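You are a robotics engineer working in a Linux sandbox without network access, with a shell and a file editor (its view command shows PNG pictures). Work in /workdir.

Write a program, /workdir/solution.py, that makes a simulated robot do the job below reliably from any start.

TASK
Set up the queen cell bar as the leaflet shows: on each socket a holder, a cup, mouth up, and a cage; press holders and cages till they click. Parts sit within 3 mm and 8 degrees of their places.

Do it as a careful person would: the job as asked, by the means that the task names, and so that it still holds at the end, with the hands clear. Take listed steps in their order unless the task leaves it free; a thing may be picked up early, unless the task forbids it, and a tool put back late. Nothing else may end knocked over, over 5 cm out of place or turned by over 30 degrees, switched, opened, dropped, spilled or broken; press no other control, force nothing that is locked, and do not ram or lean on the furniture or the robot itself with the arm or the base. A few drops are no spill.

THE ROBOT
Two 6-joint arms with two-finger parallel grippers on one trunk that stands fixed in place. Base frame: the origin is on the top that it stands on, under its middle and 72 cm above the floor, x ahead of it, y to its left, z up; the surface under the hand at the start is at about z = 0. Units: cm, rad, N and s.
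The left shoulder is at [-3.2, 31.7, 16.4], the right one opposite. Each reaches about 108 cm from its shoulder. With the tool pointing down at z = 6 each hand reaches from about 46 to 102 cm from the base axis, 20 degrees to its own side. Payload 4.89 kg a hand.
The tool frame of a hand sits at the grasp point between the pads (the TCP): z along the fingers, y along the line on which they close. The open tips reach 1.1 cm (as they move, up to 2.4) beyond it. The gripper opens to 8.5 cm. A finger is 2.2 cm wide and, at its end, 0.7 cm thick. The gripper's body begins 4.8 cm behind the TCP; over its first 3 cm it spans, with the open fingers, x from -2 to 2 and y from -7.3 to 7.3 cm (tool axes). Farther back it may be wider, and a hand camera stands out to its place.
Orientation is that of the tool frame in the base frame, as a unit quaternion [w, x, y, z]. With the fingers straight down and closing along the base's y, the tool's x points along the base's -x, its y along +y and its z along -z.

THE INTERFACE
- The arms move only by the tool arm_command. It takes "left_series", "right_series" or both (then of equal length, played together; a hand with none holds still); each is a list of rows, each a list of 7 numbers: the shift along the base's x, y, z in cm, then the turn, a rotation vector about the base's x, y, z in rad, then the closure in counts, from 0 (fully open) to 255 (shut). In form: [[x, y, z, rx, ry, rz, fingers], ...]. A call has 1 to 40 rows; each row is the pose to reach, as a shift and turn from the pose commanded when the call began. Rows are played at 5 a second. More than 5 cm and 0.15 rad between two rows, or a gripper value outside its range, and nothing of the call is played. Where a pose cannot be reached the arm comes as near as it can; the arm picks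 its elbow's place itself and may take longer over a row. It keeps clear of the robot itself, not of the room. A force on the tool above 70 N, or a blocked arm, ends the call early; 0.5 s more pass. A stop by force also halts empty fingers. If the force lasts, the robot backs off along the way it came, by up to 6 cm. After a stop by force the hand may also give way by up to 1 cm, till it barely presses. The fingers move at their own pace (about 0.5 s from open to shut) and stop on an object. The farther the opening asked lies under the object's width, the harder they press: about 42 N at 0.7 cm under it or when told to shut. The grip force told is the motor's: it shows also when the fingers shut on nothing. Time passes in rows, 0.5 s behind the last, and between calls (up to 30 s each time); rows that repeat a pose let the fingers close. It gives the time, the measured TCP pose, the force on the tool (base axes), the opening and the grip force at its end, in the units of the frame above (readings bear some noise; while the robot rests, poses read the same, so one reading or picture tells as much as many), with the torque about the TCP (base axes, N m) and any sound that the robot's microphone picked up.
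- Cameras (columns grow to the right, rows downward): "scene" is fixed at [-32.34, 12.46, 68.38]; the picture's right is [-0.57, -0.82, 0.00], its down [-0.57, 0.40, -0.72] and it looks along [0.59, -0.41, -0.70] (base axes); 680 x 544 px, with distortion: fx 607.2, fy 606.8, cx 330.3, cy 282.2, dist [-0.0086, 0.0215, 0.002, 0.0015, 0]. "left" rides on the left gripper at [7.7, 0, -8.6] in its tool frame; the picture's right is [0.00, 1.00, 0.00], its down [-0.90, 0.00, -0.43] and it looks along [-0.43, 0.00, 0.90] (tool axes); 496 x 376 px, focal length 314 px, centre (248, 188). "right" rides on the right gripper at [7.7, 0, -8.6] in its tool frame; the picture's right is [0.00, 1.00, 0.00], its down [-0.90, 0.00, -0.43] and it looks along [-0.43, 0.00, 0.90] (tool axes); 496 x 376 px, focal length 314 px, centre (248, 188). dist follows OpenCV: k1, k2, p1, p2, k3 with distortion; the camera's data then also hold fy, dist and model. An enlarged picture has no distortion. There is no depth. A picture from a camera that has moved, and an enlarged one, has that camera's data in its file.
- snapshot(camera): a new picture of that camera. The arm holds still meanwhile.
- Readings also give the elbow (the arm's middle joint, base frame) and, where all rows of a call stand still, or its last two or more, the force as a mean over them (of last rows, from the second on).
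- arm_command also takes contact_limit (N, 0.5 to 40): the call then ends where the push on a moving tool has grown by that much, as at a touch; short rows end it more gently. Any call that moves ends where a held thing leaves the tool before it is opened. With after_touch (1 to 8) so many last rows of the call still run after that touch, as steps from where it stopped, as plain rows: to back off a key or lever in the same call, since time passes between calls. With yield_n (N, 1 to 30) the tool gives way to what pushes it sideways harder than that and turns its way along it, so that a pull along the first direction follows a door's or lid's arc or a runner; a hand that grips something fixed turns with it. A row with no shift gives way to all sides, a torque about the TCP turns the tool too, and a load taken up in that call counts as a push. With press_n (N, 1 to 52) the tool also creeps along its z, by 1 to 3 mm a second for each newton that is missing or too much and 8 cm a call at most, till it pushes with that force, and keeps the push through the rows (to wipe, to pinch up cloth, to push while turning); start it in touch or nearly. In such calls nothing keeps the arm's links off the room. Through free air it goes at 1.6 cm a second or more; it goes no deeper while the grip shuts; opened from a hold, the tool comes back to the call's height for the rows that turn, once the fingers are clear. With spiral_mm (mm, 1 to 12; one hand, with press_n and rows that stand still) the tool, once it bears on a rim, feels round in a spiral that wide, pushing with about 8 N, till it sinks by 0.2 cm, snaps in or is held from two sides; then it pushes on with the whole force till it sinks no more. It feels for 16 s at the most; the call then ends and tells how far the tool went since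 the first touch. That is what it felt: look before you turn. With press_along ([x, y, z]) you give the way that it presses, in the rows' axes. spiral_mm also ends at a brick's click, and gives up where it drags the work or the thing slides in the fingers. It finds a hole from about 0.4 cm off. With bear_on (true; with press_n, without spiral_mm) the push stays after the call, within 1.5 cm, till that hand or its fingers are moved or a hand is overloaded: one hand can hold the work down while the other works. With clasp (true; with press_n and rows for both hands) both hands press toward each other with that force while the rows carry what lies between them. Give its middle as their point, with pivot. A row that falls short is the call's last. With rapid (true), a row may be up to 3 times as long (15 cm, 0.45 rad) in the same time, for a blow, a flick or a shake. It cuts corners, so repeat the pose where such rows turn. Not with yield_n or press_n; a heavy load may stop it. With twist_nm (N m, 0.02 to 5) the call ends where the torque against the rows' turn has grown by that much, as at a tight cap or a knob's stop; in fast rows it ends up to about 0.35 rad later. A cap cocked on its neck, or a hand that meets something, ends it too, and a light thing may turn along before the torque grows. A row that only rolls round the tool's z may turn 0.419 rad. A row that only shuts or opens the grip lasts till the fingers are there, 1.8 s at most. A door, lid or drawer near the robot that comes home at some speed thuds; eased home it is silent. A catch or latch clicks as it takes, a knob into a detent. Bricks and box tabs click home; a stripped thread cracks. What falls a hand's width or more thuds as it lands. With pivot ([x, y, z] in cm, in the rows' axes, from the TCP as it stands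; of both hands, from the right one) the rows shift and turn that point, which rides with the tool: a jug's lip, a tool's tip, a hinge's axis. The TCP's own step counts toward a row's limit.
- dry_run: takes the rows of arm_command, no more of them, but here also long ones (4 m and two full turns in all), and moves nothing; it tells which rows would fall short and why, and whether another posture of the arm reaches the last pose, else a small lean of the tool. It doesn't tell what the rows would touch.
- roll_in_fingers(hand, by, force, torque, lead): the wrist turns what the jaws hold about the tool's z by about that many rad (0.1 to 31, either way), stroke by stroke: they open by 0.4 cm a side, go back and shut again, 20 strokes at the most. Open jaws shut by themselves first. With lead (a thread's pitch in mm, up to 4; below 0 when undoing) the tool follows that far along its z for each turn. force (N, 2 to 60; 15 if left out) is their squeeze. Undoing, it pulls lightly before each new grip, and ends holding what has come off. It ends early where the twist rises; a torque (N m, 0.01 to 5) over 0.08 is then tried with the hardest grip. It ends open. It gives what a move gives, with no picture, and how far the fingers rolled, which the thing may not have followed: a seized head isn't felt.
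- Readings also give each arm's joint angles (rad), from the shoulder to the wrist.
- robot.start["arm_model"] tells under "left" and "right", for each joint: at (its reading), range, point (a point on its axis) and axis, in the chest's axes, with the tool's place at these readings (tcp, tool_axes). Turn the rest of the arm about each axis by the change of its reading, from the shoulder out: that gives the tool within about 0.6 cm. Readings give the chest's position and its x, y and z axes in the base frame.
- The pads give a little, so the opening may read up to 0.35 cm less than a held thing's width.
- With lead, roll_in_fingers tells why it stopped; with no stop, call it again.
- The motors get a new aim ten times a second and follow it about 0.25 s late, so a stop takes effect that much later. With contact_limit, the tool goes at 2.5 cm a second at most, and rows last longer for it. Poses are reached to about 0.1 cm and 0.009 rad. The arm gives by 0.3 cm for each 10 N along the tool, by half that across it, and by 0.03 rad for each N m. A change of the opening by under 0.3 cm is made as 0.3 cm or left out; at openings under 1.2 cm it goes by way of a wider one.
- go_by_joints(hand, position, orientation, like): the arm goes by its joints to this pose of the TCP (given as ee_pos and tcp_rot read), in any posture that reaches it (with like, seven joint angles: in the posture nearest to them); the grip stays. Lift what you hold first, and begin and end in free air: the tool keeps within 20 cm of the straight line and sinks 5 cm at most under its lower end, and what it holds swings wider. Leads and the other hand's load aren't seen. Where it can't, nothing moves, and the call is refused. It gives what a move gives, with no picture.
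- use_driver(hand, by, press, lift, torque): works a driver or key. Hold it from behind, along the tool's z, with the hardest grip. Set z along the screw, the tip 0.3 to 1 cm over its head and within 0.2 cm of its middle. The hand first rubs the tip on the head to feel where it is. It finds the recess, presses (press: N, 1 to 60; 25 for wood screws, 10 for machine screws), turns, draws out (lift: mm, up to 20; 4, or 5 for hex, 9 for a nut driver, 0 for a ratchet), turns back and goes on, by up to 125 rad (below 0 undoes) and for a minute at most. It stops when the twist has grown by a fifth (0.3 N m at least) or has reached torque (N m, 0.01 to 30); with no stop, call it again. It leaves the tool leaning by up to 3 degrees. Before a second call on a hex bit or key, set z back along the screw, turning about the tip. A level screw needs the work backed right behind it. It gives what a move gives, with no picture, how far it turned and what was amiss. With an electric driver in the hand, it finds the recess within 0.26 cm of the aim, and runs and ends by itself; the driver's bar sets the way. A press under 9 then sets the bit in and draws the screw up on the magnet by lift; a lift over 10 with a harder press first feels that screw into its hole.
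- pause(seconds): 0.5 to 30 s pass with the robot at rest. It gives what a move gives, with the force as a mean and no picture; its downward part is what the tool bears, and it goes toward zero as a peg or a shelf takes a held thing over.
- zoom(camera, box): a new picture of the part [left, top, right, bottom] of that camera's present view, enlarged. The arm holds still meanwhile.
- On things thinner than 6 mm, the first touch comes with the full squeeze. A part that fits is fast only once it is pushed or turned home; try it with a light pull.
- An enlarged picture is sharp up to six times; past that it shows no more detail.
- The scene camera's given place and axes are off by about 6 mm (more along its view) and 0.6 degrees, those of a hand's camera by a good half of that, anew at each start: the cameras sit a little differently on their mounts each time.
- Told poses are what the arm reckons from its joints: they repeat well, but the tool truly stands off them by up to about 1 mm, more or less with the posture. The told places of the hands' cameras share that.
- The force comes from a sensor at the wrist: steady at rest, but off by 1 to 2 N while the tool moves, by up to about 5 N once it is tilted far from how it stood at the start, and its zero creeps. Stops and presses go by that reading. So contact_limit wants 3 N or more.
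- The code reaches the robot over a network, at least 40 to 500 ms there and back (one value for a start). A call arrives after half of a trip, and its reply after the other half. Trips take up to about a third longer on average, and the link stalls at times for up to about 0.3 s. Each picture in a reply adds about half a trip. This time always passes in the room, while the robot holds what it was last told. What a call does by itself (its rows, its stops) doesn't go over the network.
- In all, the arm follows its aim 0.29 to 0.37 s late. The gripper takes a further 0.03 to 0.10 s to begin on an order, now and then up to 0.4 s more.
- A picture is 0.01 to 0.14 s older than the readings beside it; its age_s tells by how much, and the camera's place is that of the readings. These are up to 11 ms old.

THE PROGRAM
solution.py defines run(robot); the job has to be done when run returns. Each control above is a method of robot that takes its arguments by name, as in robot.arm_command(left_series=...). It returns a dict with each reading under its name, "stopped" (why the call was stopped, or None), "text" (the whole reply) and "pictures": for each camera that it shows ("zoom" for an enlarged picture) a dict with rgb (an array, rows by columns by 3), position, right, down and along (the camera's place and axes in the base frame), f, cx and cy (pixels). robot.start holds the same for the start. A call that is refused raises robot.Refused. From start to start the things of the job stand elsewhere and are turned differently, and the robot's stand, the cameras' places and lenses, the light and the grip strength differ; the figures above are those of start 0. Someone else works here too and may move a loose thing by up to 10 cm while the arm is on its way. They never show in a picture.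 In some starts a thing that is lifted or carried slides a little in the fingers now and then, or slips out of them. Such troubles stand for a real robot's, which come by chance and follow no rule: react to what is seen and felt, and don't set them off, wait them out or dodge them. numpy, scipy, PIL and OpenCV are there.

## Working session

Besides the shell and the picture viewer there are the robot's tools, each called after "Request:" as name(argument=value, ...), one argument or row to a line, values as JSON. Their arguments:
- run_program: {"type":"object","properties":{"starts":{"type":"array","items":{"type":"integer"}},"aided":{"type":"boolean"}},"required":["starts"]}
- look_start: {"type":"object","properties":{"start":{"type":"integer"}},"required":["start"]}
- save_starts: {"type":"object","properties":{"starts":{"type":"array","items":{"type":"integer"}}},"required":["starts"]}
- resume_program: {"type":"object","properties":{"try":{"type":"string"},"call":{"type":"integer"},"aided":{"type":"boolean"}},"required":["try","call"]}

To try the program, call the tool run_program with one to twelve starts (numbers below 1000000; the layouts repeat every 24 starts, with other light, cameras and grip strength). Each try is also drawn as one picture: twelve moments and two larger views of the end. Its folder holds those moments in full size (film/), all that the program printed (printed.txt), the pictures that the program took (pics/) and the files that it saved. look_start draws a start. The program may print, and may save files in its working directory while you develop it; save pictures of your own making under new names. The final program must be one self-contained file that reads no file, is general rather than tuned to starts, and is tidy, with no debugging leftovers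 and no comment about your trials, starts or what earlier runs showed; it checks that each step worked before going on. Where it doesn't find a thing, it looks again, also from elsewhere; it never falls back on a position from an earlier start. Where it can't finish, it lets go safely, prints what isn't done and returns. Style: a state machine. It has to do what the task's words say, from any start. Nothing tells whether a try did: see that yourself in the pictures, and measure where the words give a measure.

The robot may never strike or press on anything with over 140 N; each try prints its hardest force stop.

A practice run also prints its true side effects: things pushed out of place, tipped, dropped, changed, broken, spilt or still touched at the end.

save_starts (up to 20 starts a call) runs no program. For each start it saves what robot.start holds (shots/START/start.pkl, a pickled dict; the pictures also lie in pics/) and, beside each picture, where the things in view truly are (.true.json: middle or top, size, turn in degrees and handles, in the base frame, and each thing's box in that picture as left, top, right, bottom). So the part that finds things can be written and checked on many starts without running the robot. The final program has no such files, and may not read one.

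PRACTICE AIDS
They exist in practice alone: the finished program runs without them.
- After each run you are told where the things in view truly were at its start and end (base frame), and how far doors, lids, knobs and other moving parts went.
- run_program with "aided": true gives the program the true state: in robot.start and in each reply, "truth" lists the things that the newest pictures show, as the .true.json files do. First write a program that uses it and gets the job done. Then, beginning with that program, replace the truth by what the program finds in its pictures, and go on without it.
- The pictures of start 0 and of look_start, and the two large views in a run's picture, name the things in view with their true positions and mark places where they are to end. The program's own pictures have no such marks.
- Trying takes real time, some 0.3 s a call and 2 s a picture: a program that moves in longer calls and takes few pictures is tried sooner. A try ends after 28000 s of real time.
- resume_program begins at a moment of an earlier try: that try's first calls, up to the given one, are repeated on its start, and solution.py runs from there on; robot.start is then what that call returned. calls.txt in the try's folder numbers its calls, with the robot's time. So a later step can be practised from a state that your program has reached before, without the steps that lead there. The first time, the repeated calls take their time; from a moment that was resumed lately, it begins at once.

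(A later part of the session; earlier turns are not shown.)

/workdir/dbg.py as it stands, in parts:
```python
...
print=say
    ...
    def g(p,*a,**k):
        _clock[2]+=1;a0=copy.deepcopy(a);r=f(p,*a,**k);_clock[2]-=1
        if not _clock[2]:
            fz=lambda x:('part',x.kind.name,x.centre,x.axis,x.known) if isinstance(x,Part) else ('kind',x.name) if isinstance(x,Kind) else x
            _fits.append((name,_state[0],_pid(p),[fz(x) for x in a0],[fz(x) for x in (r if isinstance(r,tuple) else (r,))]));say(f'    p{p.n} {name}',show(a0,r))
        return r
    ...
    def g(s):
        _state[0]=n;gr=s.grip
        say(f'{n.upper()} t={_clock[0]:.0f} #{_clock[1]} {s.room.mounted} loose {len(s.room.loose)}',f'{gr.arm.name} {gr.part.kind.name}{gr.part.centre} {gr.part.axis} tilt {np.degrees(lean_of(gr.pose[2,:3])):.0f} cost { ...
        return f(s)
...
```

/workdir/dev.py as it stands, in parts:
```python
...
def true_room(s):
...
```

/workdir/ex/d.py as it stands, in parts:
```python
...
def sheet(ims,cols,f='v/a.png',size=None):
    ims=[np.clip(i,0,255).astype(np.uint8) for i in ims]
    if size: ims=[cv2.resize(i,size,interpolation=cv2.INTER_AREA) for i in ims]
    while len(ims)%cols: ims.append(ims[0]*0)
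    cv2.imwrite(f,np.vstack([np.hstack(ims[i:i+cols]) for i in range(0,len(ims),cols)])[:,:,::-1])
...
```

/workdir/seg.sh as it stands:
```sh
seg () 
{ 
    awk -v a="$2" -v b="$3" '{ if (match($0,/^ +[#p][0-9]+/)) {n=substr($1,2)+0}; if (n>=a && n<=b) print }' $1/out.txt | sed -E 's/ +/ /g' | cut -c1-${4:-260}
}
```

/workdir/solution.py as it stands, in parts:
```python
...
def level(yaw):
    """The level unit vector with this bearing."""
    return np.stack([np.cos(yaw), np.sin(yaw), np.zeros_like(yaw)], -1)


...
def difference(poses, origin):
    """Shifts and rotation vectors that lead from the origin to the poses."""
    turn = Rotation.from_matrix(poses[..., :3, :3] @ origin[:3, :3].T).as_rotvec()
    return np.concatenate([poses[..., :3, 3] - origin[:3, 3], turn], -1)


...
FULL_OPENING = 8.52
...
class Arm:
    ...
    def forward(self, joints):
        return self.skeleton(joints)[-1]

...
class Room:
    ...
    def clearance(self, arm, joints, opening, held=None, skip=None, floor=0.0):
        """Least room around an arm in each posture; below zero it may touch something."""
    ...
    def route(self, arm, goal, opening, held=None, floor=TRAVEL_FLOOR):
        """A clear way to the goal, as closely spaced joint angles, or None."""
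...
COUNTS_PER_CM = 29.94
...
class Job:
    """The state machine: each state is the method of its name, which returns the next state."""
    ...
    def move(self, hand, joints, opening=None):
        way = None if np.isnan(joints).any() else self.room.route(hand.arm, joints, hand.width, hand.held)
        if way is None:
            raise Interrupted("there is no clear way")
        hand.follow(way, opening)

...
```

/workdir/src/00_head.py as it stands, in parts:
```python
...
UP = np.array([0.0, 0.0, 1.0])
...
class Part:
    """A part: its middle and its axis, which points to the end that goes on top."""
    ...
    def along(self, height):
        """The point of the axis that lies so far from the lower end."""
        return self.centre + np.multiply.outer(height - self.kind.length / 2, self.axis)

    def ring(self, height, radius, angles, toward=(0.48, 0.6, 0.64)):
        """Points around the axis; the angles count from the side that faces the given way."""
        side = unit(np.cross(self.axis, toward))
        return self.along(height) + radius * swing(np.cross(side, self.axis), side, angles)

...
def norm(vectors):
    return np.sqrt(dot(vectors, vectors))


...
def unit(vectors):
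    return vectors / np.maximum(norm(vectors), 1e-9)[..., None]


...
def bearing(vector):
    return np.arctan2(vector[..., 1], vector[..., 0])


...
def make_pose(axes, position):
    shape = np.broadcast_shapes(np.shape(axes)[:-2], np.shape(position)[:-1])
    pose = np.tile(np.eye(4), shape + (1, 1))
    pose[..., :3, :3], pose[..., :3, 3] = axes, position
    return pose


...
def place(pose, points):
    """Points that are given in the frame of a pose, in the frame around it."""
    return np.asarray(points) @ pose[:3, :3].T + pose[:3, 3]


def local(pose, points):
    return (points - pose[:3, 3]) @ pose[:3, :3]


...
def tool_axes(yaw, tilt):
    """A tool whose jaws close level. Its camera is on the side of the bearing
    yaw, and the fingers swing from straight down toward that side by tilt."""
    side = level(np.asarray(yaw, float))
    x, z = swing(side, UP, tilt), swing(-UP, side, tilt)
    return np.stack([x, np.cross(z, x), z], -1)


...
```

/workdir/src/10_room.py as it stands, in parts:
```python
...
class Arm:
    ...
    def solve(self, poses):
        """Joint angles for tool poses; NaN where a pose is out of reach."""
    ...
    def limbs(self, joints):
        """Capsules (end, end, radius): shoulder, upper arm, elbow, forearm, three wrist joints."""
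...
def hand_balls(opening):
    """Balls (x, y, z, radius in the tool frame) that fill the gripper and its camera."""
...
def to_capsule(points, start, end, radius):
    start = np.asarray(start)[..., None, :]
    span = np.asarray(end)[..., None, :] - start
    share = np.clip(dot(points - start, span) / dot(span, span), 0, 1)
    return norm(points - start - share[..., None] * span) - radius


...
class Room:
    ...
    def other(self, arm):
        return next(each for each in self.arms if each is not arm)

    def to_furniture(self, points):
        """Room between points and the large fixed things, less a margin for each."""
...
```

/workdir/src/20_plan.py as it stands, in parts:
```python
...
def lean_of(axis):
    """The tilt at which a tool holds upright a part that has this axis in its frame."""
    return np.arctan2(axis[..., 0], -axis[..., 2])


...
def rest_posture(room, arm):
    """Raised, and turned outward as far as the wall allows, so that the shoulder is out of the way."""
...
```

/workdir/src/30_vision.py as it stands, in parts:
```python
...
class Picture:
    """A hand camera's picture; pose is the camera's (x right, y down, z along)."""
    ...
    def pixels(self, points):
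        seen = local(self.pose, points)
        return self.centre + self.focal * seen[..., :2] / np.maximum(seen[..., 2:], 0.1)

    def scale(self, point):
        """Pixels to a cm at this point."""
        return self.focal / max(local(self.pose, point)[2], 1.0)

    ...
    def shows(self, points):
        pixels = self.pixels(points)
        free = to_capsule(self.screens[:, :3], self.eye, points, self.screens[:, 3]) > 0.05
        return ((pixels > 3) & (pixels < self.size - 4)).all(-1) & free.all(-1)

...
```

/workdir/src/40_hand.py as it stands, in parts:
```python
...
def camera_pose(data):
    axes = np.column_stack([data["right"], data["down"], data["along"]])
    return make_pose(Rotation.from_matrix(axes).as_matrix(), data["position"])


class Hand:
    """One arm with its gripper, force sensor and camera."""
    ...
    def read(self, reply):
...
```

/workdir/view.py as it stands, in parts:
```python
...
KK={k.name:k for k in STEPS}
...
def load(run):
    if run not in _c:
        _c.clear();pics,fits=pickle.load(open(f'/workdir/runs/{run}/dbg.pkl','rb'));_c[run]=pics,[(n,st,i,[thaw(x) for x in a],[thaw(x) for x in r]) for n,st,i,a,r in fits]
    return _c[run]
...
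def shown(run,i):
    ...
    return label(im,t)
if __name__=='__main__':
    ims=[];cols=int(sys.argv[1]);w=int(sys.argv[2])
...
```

View /workdir/v/a.png

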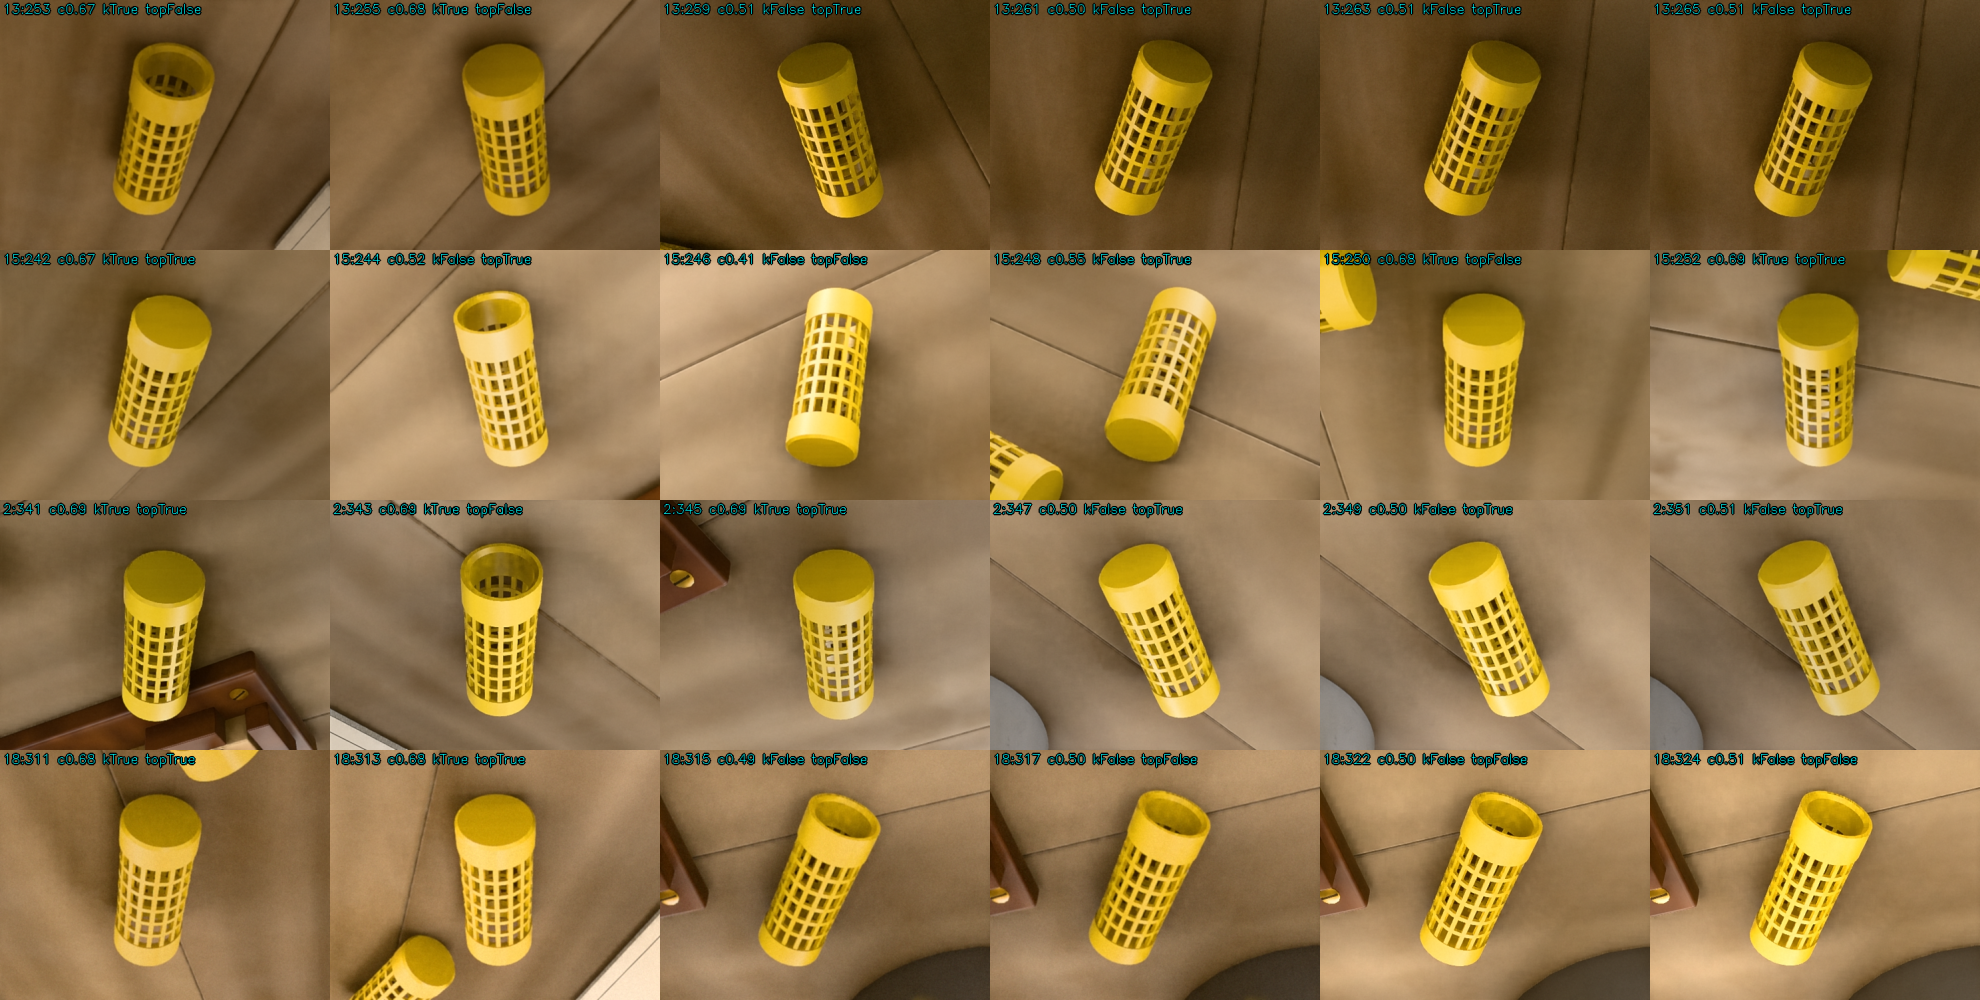

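```bash
cd /workdir && cat > ex/e2.py <<'E'
exec(open('/workdir/view.py').read().split("if __name__")[0])
D=[]
for run in ['010_start2','010_start3']+[f'011_start{s}' for s in (2,13,14,15,16,17,18,19)]:
    if not os.path.exists(f'runs/{run}/dbg.pkl'): continue
    seen=[]
    for f in load(run)[1]:
        if f[0]=='with_ends_told':
            part=f[3][0];d=load(run)[0][f[2]]
            key=np.r_[part.centre,d[1][:3,3]]
            if any(norm(key-k)<2.5 for k in seen): continue
            seen.append(key)
            D.append((run,f[2],f[1],(part.kind.name,part.centre,part.axis,part.known),d))
pickle.dump(D,open('/tmp/ends.pkl','wb'));print(len(D))
ims=[shown('011_start13',255),shown('011_start15',250),shown('011_start15',244),shown('011_start18',183),shown('011_start18',207),shown('011_start18',203)]
sheet(ims,3)
E
python3 ex/e2.py
```

```text
218
```

View /workdir/v/a.png

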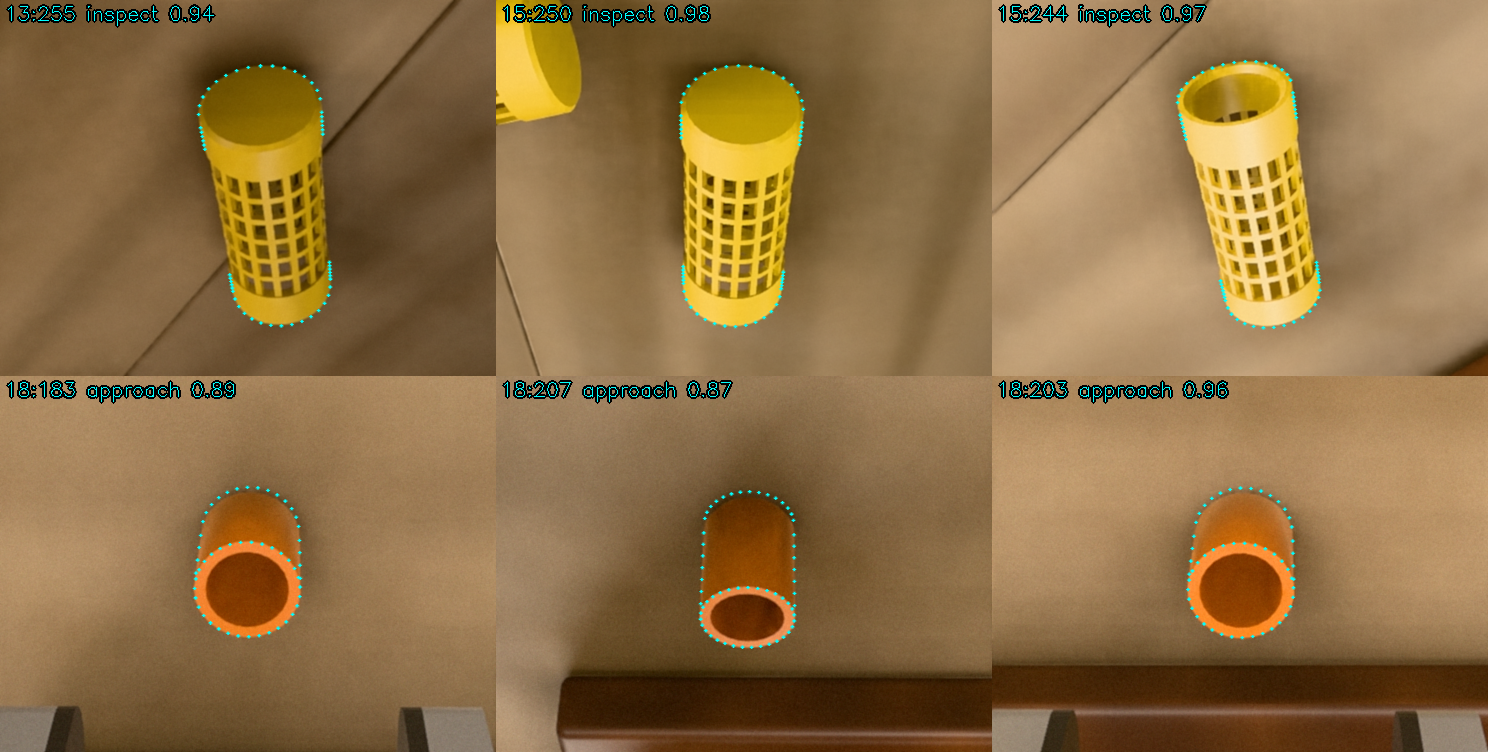

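```bash
cd /workdir && cat > ex/e3.py <<'E'
exec(open('/workdir/view.py').read().split("if __name__")[0])
D=pickle.load(open('/tmp/ends.pkl','rb'));R=[]
for run,n,st,pp,d in D:
    p=Picture(*d);part=Part(KK[pp[0]],*pp[1:]);kind=part.kind
    t=replace(part,axis=part.axis*np.sign((p.eye-part.centre)@part.axis));c=unit(p.eye-t.along(kind.length))@t.axis
    if c<0.3: continue
    angles=np.linspace(0,2*np.pi,36,endpoint=False)
    face=np.vstack([t.ring(kind.length,r,angles) for r in np.linspace(0.2*kind.bore,kind.bore+0.06,8)])
    if not p.shows(face).all(): continue
    sh=p.read(np.log(p.rgb[...,0]+10),face)
    A=np.column_stack([face-face.mean(0),np.ones(len(face))]);res=sh-A@np.linalg.lstsq(A,sh,rcond=1e-6)[0]
    q=p.pixels(t.along(kind.length));h=kind.radius*1.3*p.scale(t.along(kind.length))
    im=cv2.resize(cv2.getRectSubPix(np.array(d[0]['rgb']),(int(2*h),int(2*h)),tuple(q)),(100,100))
    R.append((kind.name,res.std(),c,im))
R.sort(key=lambda r:r[:2])
for k in KK: print(k,np.array([r[1] for r in R if r[0]==k])*100)
def lab(r):
    im=np.ascontiguousarray(r[3]);cv2.putText(im,f'{r[1]*100:.1f} c{r[2]:.2f}',(1,12),0,.42,(0,255,255),1);return im
sheet([lab(r) for r in R if r[0]=='cage'],15)
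E
python3 ex/e3.py
```

```text
holder [ 7.8   8.44 10.51 10.74 11.15 11.18 11.55 11.71 11.73 11.88 13.5  13.71 13.98 14.2  14.29 14.65 16.1  18.45 19.57 20.92 23.78 24.54 24.61 24.74 24.91 25.11 25.69 25.85
 26.53 26.65 27.12 28.84 28.98 29.94 29.99 31.99 33.34]
cup [ 7.24  9.85 20.67 21.62 22.56 22.81 22.86 23.05 23.32 23.36 23.49 23.67 24.6  25.16 25.29 25.51 26.54 26.78 27.28 27.77 28.1  30.08 30.14 30.74 31.   31.16 31.57 31.7
 32.1  36.15 36.87 43.35 44.59 44.6  44.8  44.87 45.84 46.04 46.08 46.64 48.27 49.27 49.36 53.61 55.92]
cage [ 0.89  1.05  1.23  1.25  1.29  1.33  1.49  1.65  1.7   2.06  2.07  2.19  2.23  2.24  2.27  2.29  2.31  2.34  2.35  2.35  2.37  2.37  2.4   2.43  2.52  2.58  2.77  2.83
  2.91  2.98  2.99  3.03  3.08  3.19  3.35  3.8   4.28  4.53  4.56  4.83  4.89  5.04  7.13  7.42  7.61  7.91  7.98  7.99  8.06  8.91  9.3   9.72  9.91 10.5  12.56 12.72
 14.6  14.88 16.81 17.07 18.01 18.06 18.28 18.74 19.75 20.76 20.86 23.71]
```

View /workdir/v/a.png

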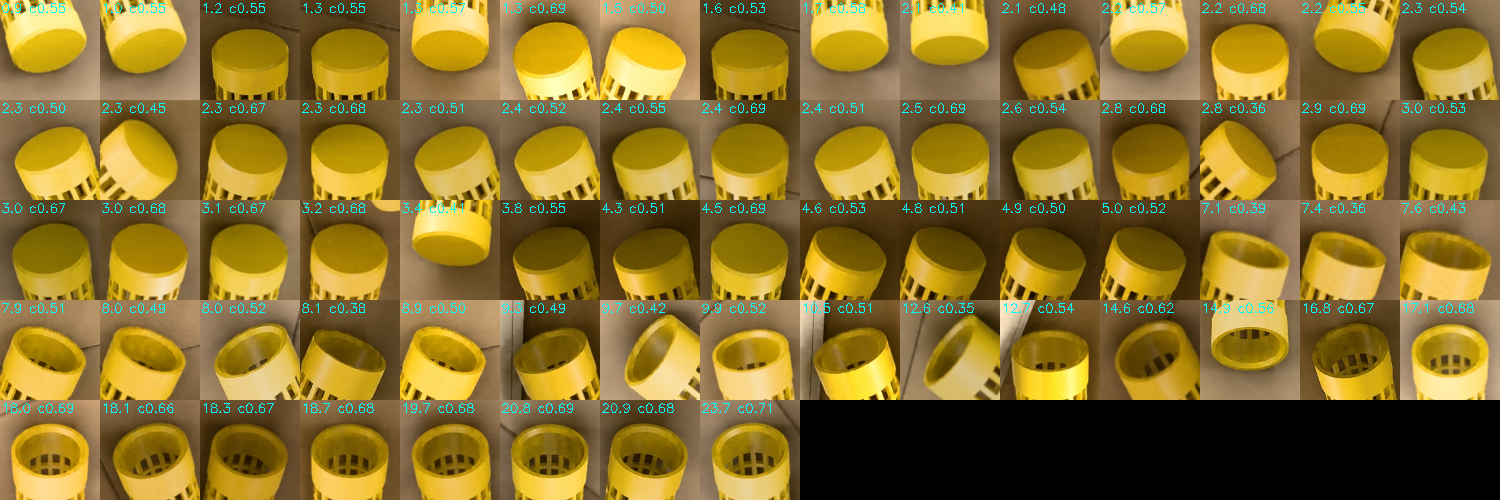

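```bash
cd /workdir && cat > ex/e4.py <<'E'
exec(open('/workdir/view.py').read().split("if __name__")[0])
D=pickle.load(open('/tmp/ends.pkl','rb'));R={}
def feat(p,t,rmax,deg,stat,ch):
    kind=t.kind
    angles=np.linspace(0,2*np.pi,36,endpoint=False);rr=np.linspace(0.2*kind.bore,kind.bore+rmax,8)
    face=np.vstack([t.ring(kind.length,r,angles) for r in rr])
    x,y=np.outer(rr,np.cos(angles)).ravel(),np.outer(rr,np.sin(angles)).ravel()
    sh=p.read(np.log(p.rgb[...,ch]+10),face)
    A=np.column_stack([x**i*y**j for i in range(deg+1) for j in range(deg+1-i)]);res=sh-A@np.linalg.lstsq(A,sh,rcond=1e-6)[0]
    return res.std() if stat=='std' else np.percentile(abs(res),stat)
for run,n,st,pp,d in D:
    p=Picture(*d);part=Part(KK[pp[0]],*pp[1:]);kind=part.kind
    t=replace(part,axis=part.axis*np.sign((p.eye-part.centre)@part.axis));c=unit(p.eye-t.along(kind.length))@t.axis
    if c<0.4 or not p.shows(t.ring(kind.length,kind.bore,np.arange(7.))).all(): continue
    op=feat(p,t,.06,1,'std',0)>.06
    for rmax in (-.2,-.1,0,.06,.1):
        for deg in (1,2):
            for stat in ('std',50,75):
                R.setdefault((rmax,deg,stat),[]).append((kind.name,op,feat(p,t,rmax,deg,stat,0)))
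for k,v in R.items():
    cl=max(x[2] for x in v if x[0]=='cage' and not x[1]);op=min(x[2] for x in v if x[0]=='cage' and x[1]);cu=sorted(x[2] for x in v if x[0]=='cup')[:3]
    print(k,f'{cl*100:.1f} {op*100:.1f} ratio {op/cl:.2f} cup',np.array(cu)*100)
E
python3 ex/e4.py
```

```text
(-0.2, 1, 'std') 1.8 4.6 ratio 2.50 cup [0.38 1.03 1.14]
(-0.2, 1, 50) 1.3 2.4 ratio 1.88 cup [0.25 0.64 0.64]
(-0.2, 1, 75) 2.1 4.4 ratio 2.06 cup [0.42 1.15 1.25]
(-0.2, 2, 'std') 1.5 3.2 ratio 2.21 cup [0.33 0.89 1.01]
(-0.2, 2, 50) 1.0 1.8 ratio 1.81 cup [0.23 0.55 0.68]
(-0.2, 2, 75) 1.7 3.4 ratio 2.01 cup [0.39 1.04 1.11]
(-0.1, 1, 'std') 2.1 5.4 ratio 2.62 cup [0.42 1.69 1.7 ]
(-0.1, 1, 50) 1.4 3.2 ratio 2.28 cup [0.29 0.92 1.01]
(-0.1, 1, 75) 2.3 5.8 ratio 2.51 cup [0.5  1.67 1.82]
(-0.1, 2, 'std') 1.6 3.5 ratio 2.22 cup [0.37 1.22 1.35]
(-0.1, 2, 50) 1.1 2.2 ratio 2.05 cup [0.28 0.7  0.92]
(-0.1, 2, 75) 1.9 3.8 ratio 2.05 cup [0.43 1.24 1.52]
(0, 1, 'std') 2.3 6.4 ratio 2.83 cup [ 4.52 14.12 14.37]
(0, 1, 50) 1.6 4.0 ratio 2.50 cup [1.93 4.76 4.88]
(0, 1, 75) 2.5 6.6 ratio 2.61 cup [2.84 7.68 8.38]
(0, 2, 'std') 1.9 4.0 ratio 2.07 cup [ 3.75 10.22 10.85]
(0, 2, 50) 1.2 2.2 ratio 1.87 cup [1.5  5.62 5.67]
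(0, 2, 75) 2.0 4.4 ratio 2.24 cup [ 2.53 10.22 10.37]
(0.06, 1, 'std') 5.0 7.6 ratio 1.51 cup [ 7.24 20.67 21.62]
(0.06, 1, 50) 2.1 3.8 ratio 1.77 cup [ 4.09 10.5  12.43]
(0.06, 1, 75) 3.4 7.3 ratio 2.14 cup [ 6.43 20.7  20.86]
(0.06, 2, 'std') 4.6 5.1 ratio 1.13 cup [ 5.19 11.52 11.99]
(0.06, 2, 50) 2.0 2.4 ratio 1.20 cup [3.3  8.02 8.42]
(0.06, 2, 75) 3.5 5.1 ratio 1.44 cup [ 5.82 11.88 12.37]
(0.1, 1, 'std') 7.6 8.8 ratio 1.16 cup [ 8.42 23.33 24.87]
(0.1, 1, 50) 3.0 4.0 ratio 1.36 cup [ 5.18 13.68 14.88]
(0.1, 1, 75) 5.0 7.9 ratio 1.58 cup [ 8.33 25.11 26.14]
(0.1, 2, 'std') 6.8 6.4 ratio 0.95 cup [ 5.49 12.8  14.18]
(0.1, 2, 50) 2.8 2.6 ratio 0.92 cup [3.8  9.27 9.38]
(0.1, 2, 75) 4.6 5.9 ratio 1.29 cup [ 6.27 13.65 14.55]
```

```bash
cd /workdir && cat > ex/h1.py <<'E'
exec(open('/workdir/view.py').read().split("if __name__")[0])
H=[]
for s in (2,13,14,15,17,18,19):
    run=f'011_start{s}';pics,F=load(run);ref=None;first=False
    for i,f in enumerate(F):
        if f[0]=='ref': ref=f;first=True
        if f[0]=='held' and first:
            first=False;g,tool,t=f[3];fit=F[i+1][4];g0,tool0,t0=ref[3]
            if not t or not t0: continue
            l0=local(tool0,np.array(t0['centre']))-local(tool0,g0.centre);l1=local(tool,np.array(t['centre']))-local(tool,g.centre)
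            e=np.array(t['centre'])-fit[0].centre
            Y=make_pose(tool_axes(bearing(tool[:3,0]),0.),0*UP)
            H.append((s,f[2],g.kind.name,(g0.centre,g0.axis),tool0,t0,pics[ref[2]],(g.centre,g.axis),tool,t,pics[f[2]]))
            tl=min(t['tilt'],180-t['tilt'])
            if norm(l1-l0)>0.17 or tl>2 or norm(e[:2])>0.2: print(s,f[2],g.kind.name,'slip',l1-l0,'tilt',t['tilt'],'fiterr',local(Y,e),'fitmove',local(tool,fit[0].centre)-local(tool,g.centre),round(fit[1],2))
pickle.dump(H,open('/tmp/held.pkl','wb'));print(len(H))
E
python3 ex/h1.py; cd runs; for s in 2 13 14 15 17 18 19; do grep "TRUE seated" 011_start$s/out.txt | sed -E 's/ +/ /g; s/ TRUE seated//; s/ yaw.*//; s/d\[ ?[-0-9.]+ [-0-9.]+ /z/; s/ ?\]//; s/holder/H/; s/cup/c/; s/cage/G/; s/ tilt /,t/; s/ //g' | tr '\n' ' '; echo; done
```

```text
2 139 holder slip [ 0.05 -0.03 -0.08] tilt 4 fiterr [ 0.04  0.03 -0.11] fitmove [ 0.05 -0.02  0.03] 0.6
82
0Hz0.2,t10 0Hz0.2,t10 0Hz0.,t0 0Hz0.,t0 1Hz0.5,t0 1Hz0.,t1 2Hz0.,t0 2Hz0.,t0 3Hz0.8,t3 3Hz0.,t1 0cz0.,t0 1cz0.,t1 2cz0.,t0 3cz0.,t0 0Gz0.,t0 1Gz0.,t0 2Gz0.,t0 3Gz0.,t0 
0Hz0.1,t0 0Hz0.,t0 1Hz0.4,t0 1Hz0.,t0 2Hz0.,t1 2Hz0.,t1 3Hz0.5,t1 3Hz0.1,t0 0cz-0.,t0 1cz-0.,t0 2cz-0.,t0 3cz0.1,t0 2Gz-0.,t0 0Gz0.,t0 
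0Hz0.4,t5 0Hz0.,t1 1Hz0.6,t0 1Hz0.,t1 2Hz0.,t0 2Hz0.,t0 3Hz0.6,t3 3Hz0.,t0 0cz0.,t0 1cz0.,t1 2cz0.,t0 2Gz0.,t0 0Gz0.,t0 1Gz0.,t0 
0Hz0.,t0 0Hz0.,t0 1Hz0.5,t0 1Hz0.,t1 2Hz0.,t0 2Hz0.,t0 3Hz0.5,t0 3Hz0.,t0 0cz0.,t0 1cz0.,t1 2cz0.,t0 3cz0.,t0 0Gz0.,t0 1Gz0.,t0 2Gz0.,t0 
0Hz0.,t1 0Hz0.,t0 1Hz0.8,t2 1Hz0.,t1 2Hz0.,t0 2Hz0.,t0 3Hz0.6,t0 3Hz0.,t0 0cz0.,t0 1cz0.,t1 2cz0.,t0 3cz0.,t0 2Gz0.,t0 0Gz0.,t0 3Gz0.,t0 1Gz0.,t0 
0Hz0.1,t0 0Hz0.,t0 1Hz0.6,t0 1Hz0.,t0 2Hz0.1,t1 2Hz0.,t0 3Hz0.5,t0 3Hz0.,t1 0cz0.,t0 1cz-0.,t0 0Gz-0.,t0 1Gz-0.,t0 
0Hz0.1,t0 0Hz0.,t0 1Hz0.4,t0 1Hz0.,t0 2Hz0.1,t7 2Hz0.,t1 0cz0.,t0 1cz0.,t0 2cz0.,t0 2Gz0.,t0 1Gz-0.,t0 0Gz-0.,t0 
```

```bash
cd /workdir/runs && . ../seg.sh; seg 011_start2 257 274 130 | sed -E 's/err\[[^]]*\]//'; echo; seg 011_start17 81 98 130| sed -E 's/err\[[^]]*\]//'; echo; seg 011_start2 44 60 130| sed -E 's/err\[[^]]*\]//'
```

```text
 p257 fit_part holder [28.37 -8.99 6.47] [0. 0. 1.] found 0.73 d[ 0. 0. -0.] 0.0deg
INSERT t=368 #257 [1, 1, 1, 0] loose 8 
 #258 r n1 at[28.44 -8.93 7.92]  F[-0.2 0.2 0. ] w1.75 low[28.45 -8.93 4.94] 
 #259 r n7 at[28.47 -8.86 7.35]  F[-0.5 0.2 0.1] w1.75 low[28.48 -8.86 4.37] {'stopped': 'touch'}
 #260 r n1 at[28.48 -8.86 7.34]  F[-1.1 -0.5 5. ] w1.75 low[28.49 -8.86 4.36] 
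 #261 r n1 at[28.47 -8.86 7.3 ]  F[0.3 0.2 6.8] w1.75 low[28.49 -8.86 4.32] 
 #262 r n1 at[28.47 -8.86 7.3 ]  F[-0.1 -0.1 6.6] w1.75 low[28.49 -8.86 4.32] 
 #263 r n1 at[28.48 -8.9 7.27]  F[-2.9 -1.8 10.2] w1.75 low[28.49 -8.91 4.29] 
 #264 r n1 at[28.48 -8.9 7.27]  F[-1.2 -0.5 3.1] w1.75 low[28.49 -8.9 4.29] 
RELEASE t=376 #264 [1, 1, 1, 0] loose 8 
 #265 r n1 at[28.45 -8.88 7.16]  F[-0.4 0. -0.1] w2.81 
 #266 r n5 at[28.46 -8.93 13.25]  F[-0.4 -0.3 -0.8] w2.81 
VERIFY t=380 #266 [1, 1, 1, 0] loose 8 
 p267 fit_part holder [28.51 -8.86 5.57] [0.02 0.05 1. ] found 0.96 d[0.05 0.08 0.87] 3.2deg
 TRUE seated3 holder d[0.04 0.04 0.8 ] tilt 3 yaw -124.0
PUSH_HOME t=380 #267 [1, 1, 1, 0] loose 8 
 #268 r n3 at[28.41 -9. 10.56]  F[-0.3 0.1 -0.1] w0.76 
 #269 r n13 at[28.52 -8.93 8.83]  F[ 0. 0.3 -0.1] w0.76 {'stopped': 'touch'}
 #270 r n1 at[28.49 -8.97 8.64]  F[-1.4 -0.7 8.3] w0.73 
 #271 r n1 at[28.49 -8.97 8.55]  F[-2.5 -4.4 19. ] w0.73 
 #272 r n1 at[28.48 -9.03 8.12]  F[-3.4 -3.7 22.1] w0.73 {'heard': 'snap'}
 #273 r n1 at[28.48 -9.04 8.14]  F[-0.6 -0.4 4.2] w0.73 
 #274 r n4 at[28.38 -8.91 13.01]  F[-0.4 0.1 -0.9] w3.27 
VERIFY t=392 #274 [1, 1, 1, 0] loose 8 

 p81 fit_part holder [ 25.06 -20.06 6.42] [0. 0. 1.] found 0.77 d[ 0.02 0.03 -0.03] 0.0deg
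INSERT t=108 #81 [1, 0, 0, 0] loose 10 
 #82 l n1 at[ 25.15 -20.17 7.92]  F[0.1 0.7 0.4] w1.75 low[ 25.17 -20.16 4.95] 
 #83 l n7 at[ 25.18 -20.2 7.36]  F[0.3 0.9 0.5] w1.75 low[ 25.2 -20.19 4.39] {'stopped': 'touch'}
 #84 l n1 at[ 25.16 -20.16 7.4 ]  F[0.9 0. 4.7] w1.75 low[ 25.18 -20.16 4.43] 
 #85 l n1 at[ 25.17 -20.18 7.35]  F[0.1 1.1 6.1] w1.75 low[ 25.19 -20.17 4.38] 
 #86 l n1 at[ 25.18 -20.2 7.33]  F[-0.1 1.4 6.5] w1.75 low[ 25.2 -20.19 4.36] 
 #87 l n1 at[ 25.17 -20.2 7.31]  F[ 1.3 -0.2 8.9] w1.75 low[ 25.19 -20.2 4.34] 
 #88 l n1 at[ 25.13 -20.22 7.23]  F[-1.9 3.7 11. ] w1.75 low[ 25.14 -20.2 4.26] 
 #89 l n1 at[ 25.12 -20.22 7.23]  F[0.2 1.3 3.3] w1.75 low[ 25.14 -20.21 4.26] 
RELEASE t=119 #89 [1, 0, 0, 0] loose 10 
 #90 l n1 at[ 25.13 -20.19 7.14]  F[0.5 0.4 0.9] w2.81 
 #91 l n5 at[ 25.13 -20.2 13.13]  F[ 0.2 0.2 -0.2] w2.81 
VERIFY t=122 #91 [1, 0, 0, 0] loose 10 
 p92 fit_part holder [ 25.13 -20.17 5.64] [-0.02 -0.02 1. ] found 0.99 d[ 0.01 -0.02 0.94] 1.5deg
 TRUE seated1 holder d[-0.01 -0.05 0.8 ] tilt 2 yaw 10.0
PUSH_HOME t=122 #92 [1, 0, 0, 0] loose 10 
 #93 l n3 at[ 25.09 -20.16 10.61]  F[0.7 0.2 0.7] w0.76 
 #94 l n13 at[ 25.16 -20.21 8.77]  F[0.4 0.5 0.7] w0.8 {'stopped': 'touch'}
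 #95 l n1 at[ 25.15 -20.21 8.72]  F[0.6 0.6 9.1] w0.8 
 #96 l n1 at[ 25.14 -20.23 8.44]  F[-1.2 4.1 14.1] w0.68 
 #97 l n1 at[ 25.12 -20.11 8.11]  F[-1.7 5.4 18.4] w0.68 {'heard': 'snap'}
 #98 l n1 at[ 25.11 -20.11 8.12]  F[-0.4 2.1 7.9] w0.65 

 p44 fit_part holder [28.45 9.24 6.43] [-0. 0. 1.] found 0.83 d[-0.03 0. -0.02] 0.0deg
INSERT t=59 #44 [0, 0, 0, 0] loose 11 
 #45 l n1 at[28.56 9.07 7.9 ]  F[0.3 0.2 0. ] w1.82 low[28.55 9.06 4.85] 
 #46 l n6 at[28.53 8.98 7.39]  F[ 0.3 -0.2 -0.5] w1.82 low[28.52 8.97 4.34] {'stopped': 'touch'}
 #47 l n1 at[28.54 8.98 7.37]  F[-0.4 0.7 4.6] w1.82 low[28.53 8.97 4.32] 
 #48 l n1 at[28.53 9.05 7.31]  F[-1.4 1. 12.2] w1.82 low[28.52 9.04 4.26] 
 #49 l n1 at[28.55 9.03 7.21]  F[-3.1 3.4 16.3] w1.82 low[28.54 9.03 4.16] 
 #50 l n1 at[28.63 9.02 7.04]  F[ 0.2 2.5 20.9] w1.82 low[28.63 9.03 3.99] 
 #51 l n1 at[28.68 9.03 6.72]  F[ 0.7 2.8 19.4] w1.82 low[28.69 9.04 3.67] 
 #52 l n1 at[28.67 9.05 6.59]  F[-0.5 0.9 24.1] w1.82 low[28.68 9.05 3.54] 
 #53 l n1 at[28.69 9.04 6.23]  F[ 0.5 0.4 22.6] w1.75 low[28.7 9.04 3.18] 
 #54 l n1 at[28.64 9.08 6.23]  F[ 2.9 -2.1 4.1] w1.75 low[28.65 9.08 3.18] 
RELEASE t=72 #54 [0, 0, 0, 0] loose 11 
 #55 l n1 at[28.49 9.12 6.03]  F[ 0.3 -0.2 -0.3] w2.71 
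 #56 l n5 at[28.45 9.17 12.05]  F[ 0.1 0.3 -0.8] w2.71 
VERIFY t=75 #56 [0, 0, 0, 0] loose 11 
 p57 fit_part holder [28.55 9.07 5.03] [ 0.17 -0. 0.99] found 0.86 d[0.01 0.06 0.33] 9.5deg
 TRUE seated0 holder d[ 0.07 -0.02 0.2 ] tilt 10 yaw 113.0
 #58 l n6 at[23.25 8.82 14.89]  F[-0.3 -0.5 -0.4] w8.51 
 p59 bar True [28.48 0.08] -89.96
 p60 fit_part holder [28.48 9.08 5.02] [ 0.17 -0. 0.99] found 0.75 d[0.01 0. 0.32] 9.6deg
 TRUE seated0 holder d[ 0.12 -0.08 0.2 ] tilt 10 yaw 113.0
SEARCH t=78 #60 [0, 0, 0, 0] loose 11 
```

```bash
cd /workdir && cat > ex/n1.py <<'E'
import re,glob,numpy as np
np.set_printoptions(precision=3,suppress=True)
S=[];A=[]
for f in glob.glob('runs/011_*/out.txt'):
    seq={'l':[],'r':[]}
    for l in open(f):
        m=re.match(r' +#(\d+) (.) n(\d+) at\[(.*?)\] err\[(.*?)\] F\[(.*?)\]',l)
        if not m: continue
        e=np.array(m[5].split(),float);F=np.array(m[6].split(),float);p=np.array(m[4].split(),float)
        if '{' in l or abs(F).max()>3.5 or abs(e).max()>.3:
            S.append(seq[m[2]]);seq[m[2]]=[]
        else:
            if seq[m[2]]: A.append((np.linalg.norm(p-last),*e))
            if abs(e).max()>0.011: seq[m[2]].append(e)
        last=p
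S=[np.array(s) for s in S if len(s)>2]
a=np.vstack([s[1:-1] for s in S]);b=np.vstack([s[2:] for s in S])
print(a.std(0),(a*b).mean(0)/a.var(0),abs(a).max(0))
for k in (1,2,3,5,8,12): print(k,np.vstack([s[1:k+1].sum(0) for s in S if len(s)>k]).std(0))
A=np.array(A)
for lo,hi in((0,.02),(.02,.2),(.2,.5),(.5,1),(1,3),(3,6),(6,100)):
    m=(A[:,0]>=lo)&(A[:,0]<hi);print(lo,hi,m.sum(),A[m,1:].std(0))
E
python3 ex/n1.py
```

```text
[0.04  0.04  0.043] [-0.298 -0.228 -0.229] [0.13 0.13 0.17]
1 [0.04  0.038 0.049]
2 [0.053 0.044 0.053]
3 [0.056 0.063 0.06 ]
5 [0.06  0.078 0.088]
8 [0.069 0.12  0.117]
12 [0.124 0.135 0.224]
0 0.02 88 [0.042 0.017 0.031]
0.02 0.2 67 [0.032 0.034 0.043]
0.2 0.5 12 [0.047 0.033 0.029]
0.5 1 115 [0.036 0.047 0.046]
1 3 95 [0.047 0.039 0.038]
3 6 242 [0.04  0.039 0.044]
6 100 499 [0.041 0.039 0.042]
```

```bash
cd /workdir && cat > ex/c1.py <<'E'
exec(open('/workdir/view.py').read().split("if __name__")[0])
def report(room,arm,tool,op):
    q=arm.solve(tool);print('joints',q,'tool',tool[:3,3],'yaw',np.degrees(bearing(tool[:3,0])).round(),'tilt',np.degrees(lean_of(tool[2,:3])).round(),'other',room.other(arm).joints)
    b=hand_balls(op);P={'hand':(place(tool,b[:,:3]),b[:,3])};L=arm.limbs(q);N='sh ua el fa w1 w2 w3'.split()
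    for n,(a,e,r) in zip(N,L): P[n]=(np.linspace(a,e,12),np.full(12,r))
    O=room.other(arm).limbs(room.other(arm).joints);R=[]
    for n,(p,r) in P.items():
        def add(m,g): R.append((round(float((g-r).min()),1),n,m,b[(g-r).argmin()] if n=='hand' else p[(g-r).argmin()]))
        if n not in('sh','ua'): add('furn',room.to_furniture(p))
        for m,l in zip(N,O): add('o'+m,to_capsule(p,*l))
        if n in('hand','w3','w2'):
            for m,l in zip(N[:4],L): add(m,to_capsule(p,*l))
    for r in sorted(R,key=lambda r:r[0])[:4]: print('   ',r)
if __name__=='__main__':
  for s,n,op in((14,214,2.7),(14,310,4.2),(19,152,3.3),(17,222,2.7),(14,136,3.3)):
    room=true_room(s);st=pickle.load(open(f'/workdir/shots/{s}/start.pkl','rb'));room.arms[1].joints=rest_posture(room,room.arms[1])
    class R: start=st
    h=Hand(R,'left');tool=camera_pose(load(f'011_start{s}')[0][n][0])@np.linalg.inv(h.told_mount)
    print(s,n);report(room,room.arms[0],tool,op)
E
python3 ex/c1.py; grep -h "robot's body\|out of reach\|short by" runs/011_*/out.txt | sed -E 's/.*\{//; s/[0-9.]+/N/g' | sort | uniq -c; ls ex
```

```text
14 214
joints [ 1.14  0.75  1.27  2.07  1.15 -1.37] tool [ 16.46 -36.08   8.5 ] yaw 37.0 tilt -24.0 other [-2.6  -0.2   0.95  0.75  1.57  0.  ]
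    (2.3, 'hand', 'furn', array([-0.75, -1.7 ,  2.01,  0.35]))
    (4.0, 'hand', 'osh', array([-4.3, -0.9, -9.3,  1.5]))
    (4.2, 'w2', 'fa', array([ 20.94, -22.12,  30.12]))
    (4.8, 'el', 'furn', array([ 3.72,  8.88, 47.38]))
14 310
joints [ 1.35  0.69  1.75  3.15  1.92 -2.73] tool [ 17.52 -32.02   8.34] yaw -45.0 tilt 44.0 other [-2.6  -0.2   0.95  0.75  1.57  0.  ]
    (1.3, 'hand', 'furn', array([ 0.7 ,  6.1 , -7.21,  0.9 ]))
    (2.8, 'hand', 'osh', array([ 0.7 ,  6.1 , -7.21,  0.9 ]))
    (3.1, 'el', 'furn', array([-3.57, 12.01, 49.12]))
    (3.4, 'w2', 'furn', array([ 3.96, -9.39, 16.81]))
19 152
joints [-0.51 -0.44  2.62  1.71  1.98 -0.69] tool [19.09 44.96  8.11] yaw 163.0 tilt 35.0 other [-2.6  -0.2   0.95  0.75  1.57  0.  ]
    (2.5, 'hand', 'furn', array([ 8.3 ,  0.  , -9.85,  2.2 ]))
    (3.8, 'hand', 'sh', array([ 0.7 , -6.1 , -7.09,  0.9 ]))
    (4.2, 'w2', 'fa', array([23.88, 36.59, 32.9 ]))
    (5.2, 'hand', 'fa', array([ 8.3 ,  0.  , -9.85,  2.2 ]))
17 222
joints [ 1.13  0.77  1.25  2.06  1.13 -1.48] tool [ 17.11 -36.61   8.32] yaw 30.0 tilt -25.0 other [-2.6  -0.2   0.95  0.75  1.57  0.  ]
    (2.7, 'hand', 'furn', array([-0.75, -1.7 ,  2.01,  0.35]))
    (4.2, 'w2', 'fa', array([ 21.79, -22.58,  29.85]))
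    (4.4, 'hand', 'osh', array([-4.3,  0.9, -9.3,  1.5]))
    (4.8, 'el', 'furn', array([ 4.24,  8.37, 46.88]))
14 136
joints [1.05 0.34 1.87 1.67 1.27 0.45] tool [ 9.18 -4.87  8.15] yaw 150.0 tilt 35.0 other [-2.6  -0.2   0.95  0.75  1.57  0.  ]
    (0.8, 'hand', 'furn', array([0.75, 2.  , 1.21, 0.35]))
    (4.2, 'w2', 'fa', array([16.48, -3.41, 33.69]))
    (7.3, 'w3', 'fa', array([ 22.92, -12.64,  30.91]))
    (9.5, 'w3', 'furn', array([16.72, -9.13, 20.64]))
     21 'left hand out ': "row N (row N: the arm would meet the robot's body; short by N cm and N rad)"}
a1.py
a2.py
a3.py
a4.py
a5.py
base.py
c1.py
c2.py
c3.py
d.py
e1.py
e2.py
e3.py
e4.py
e5.py
h1.py
m005.npy
m007.npy
n005.npy
n007.npy
n1.py
ref.py
show.py
show2.py
t1.py
```

```bash
cd /workdir && grep -l dry_run ex/*.py runs/*/solution.py | head; grep -h -i -m3 "dry" runs/00*/calls.txt | cut -c1-300 | head -5; grep -h -i "would" runs/00[0-7]*/printed.txt runs/00[0-7]*/out.txt 2>/dev/null | cut -c1-600 | head -4
```

```text
runs/003_start10/solution.py
runs/003_start3/solution.py
runs/006_start10/solution.py
10 4.6 s dry_run
11 2.2 s dry_run
3 5.2 s dry_run
4 5.5 s dry_run
5 5.7 s dry_run
left hand would fall short: row 2 (row 2: joint 3 at its end (1 is at the shoulder); short by 69.2 cm and 0.0 rad; no clear posture reaches the last pose from here)
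dict_keys(['stopped', 'text', 'left hand would fall short', 'truth', 'pictures'])
left hand would fall short: row 2 (row 2: joint 3 at its end (1 is at the shoulder); short by 71.6 cm and 0.0 rad; no clear posture reaches the last pose from here)
dict_keys(['stopped', 'text', 'left hand would fall short', 'truth', 'pictures'])
```

```bash
cd /workdir && cat > ex/probe.py <<'E'

import pickle,time
def run(robot):
    job=Job(robot);room=job.room;rng=np.random.default_rng(int(robot.start['pictures']['left']['rgb'].sum()));t0=time.time()
    for h in job.hands: job.move(h,rest_posture(room,h.arm),FULL_OPENING)
    out=[]
    for turn,op in ((-1.2,3.0),(-0.3,8.5)):
      hand=job.hands[int(op>5)];arm=hand.arm;oh=job.hands[int(op<5)]
      job.move(oh,np.array([turn,-0.2,0.95,0.75,np.pi/2,0]),FULL_OPENING)
      job.move(hand,np.array([0.0,-0.2,0.95,0.75,np.pi/2,0]),op)
      t0=time.time()
      while time.time()-t0<330:
        c=[np.zeros(3),arm.base,oh.arm.base][rng.integers(3)]*(1,1,0)
        d=level(rng.uniform(-1.3,1.3));p=c+d*rng.uniform(8,26)+UP*rng.uniform(3,14 if rng.random()<.7 else 35)
        ax=tool_axes(rng.uniform(0,6.3),np.radians(rng.uniform(-35,62)))
        poses=make_pose(ax,p+np.linspace(10,0,21)[:,None]*unit(d+UP*rng.uniform(0,1)))
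        q=arm.solve(poses)
        if np.isnan(q).any() or abs(np.diff(q,axis=0)).max()>.2: continue
        g=room.clearance(arm,q,op,floor=-10)
        if g[0]<2.5 or g.min()>1.0: continue
        way=room.route(arm,q[0],op)
        if way is None: continue
        P=np.concatenate([arm.forward(way[np.linspace(0,len(way)-1,19).astype(int)[1:-1]]),poses])
        m=difference(P,hand.pose)
        if norm(m[:,3:]).max()>3.0: continue
        try: r=robot.dry_run(**{hand.name+'_series':[[*map(float,x),int((FULL_OPENING-op)*COUNTS_PER_CM)] for x in m]})
        except robot.Refused as e: print(e);continue
        out.append((hand.name,op,oh.arm.joints,P,r['text']))
    pickle.dump(out,open('probe.pkl','wb'));print(len(out))
E
cat src/*.py ex/probe.py > solution.py
```

```text
(no output)
```

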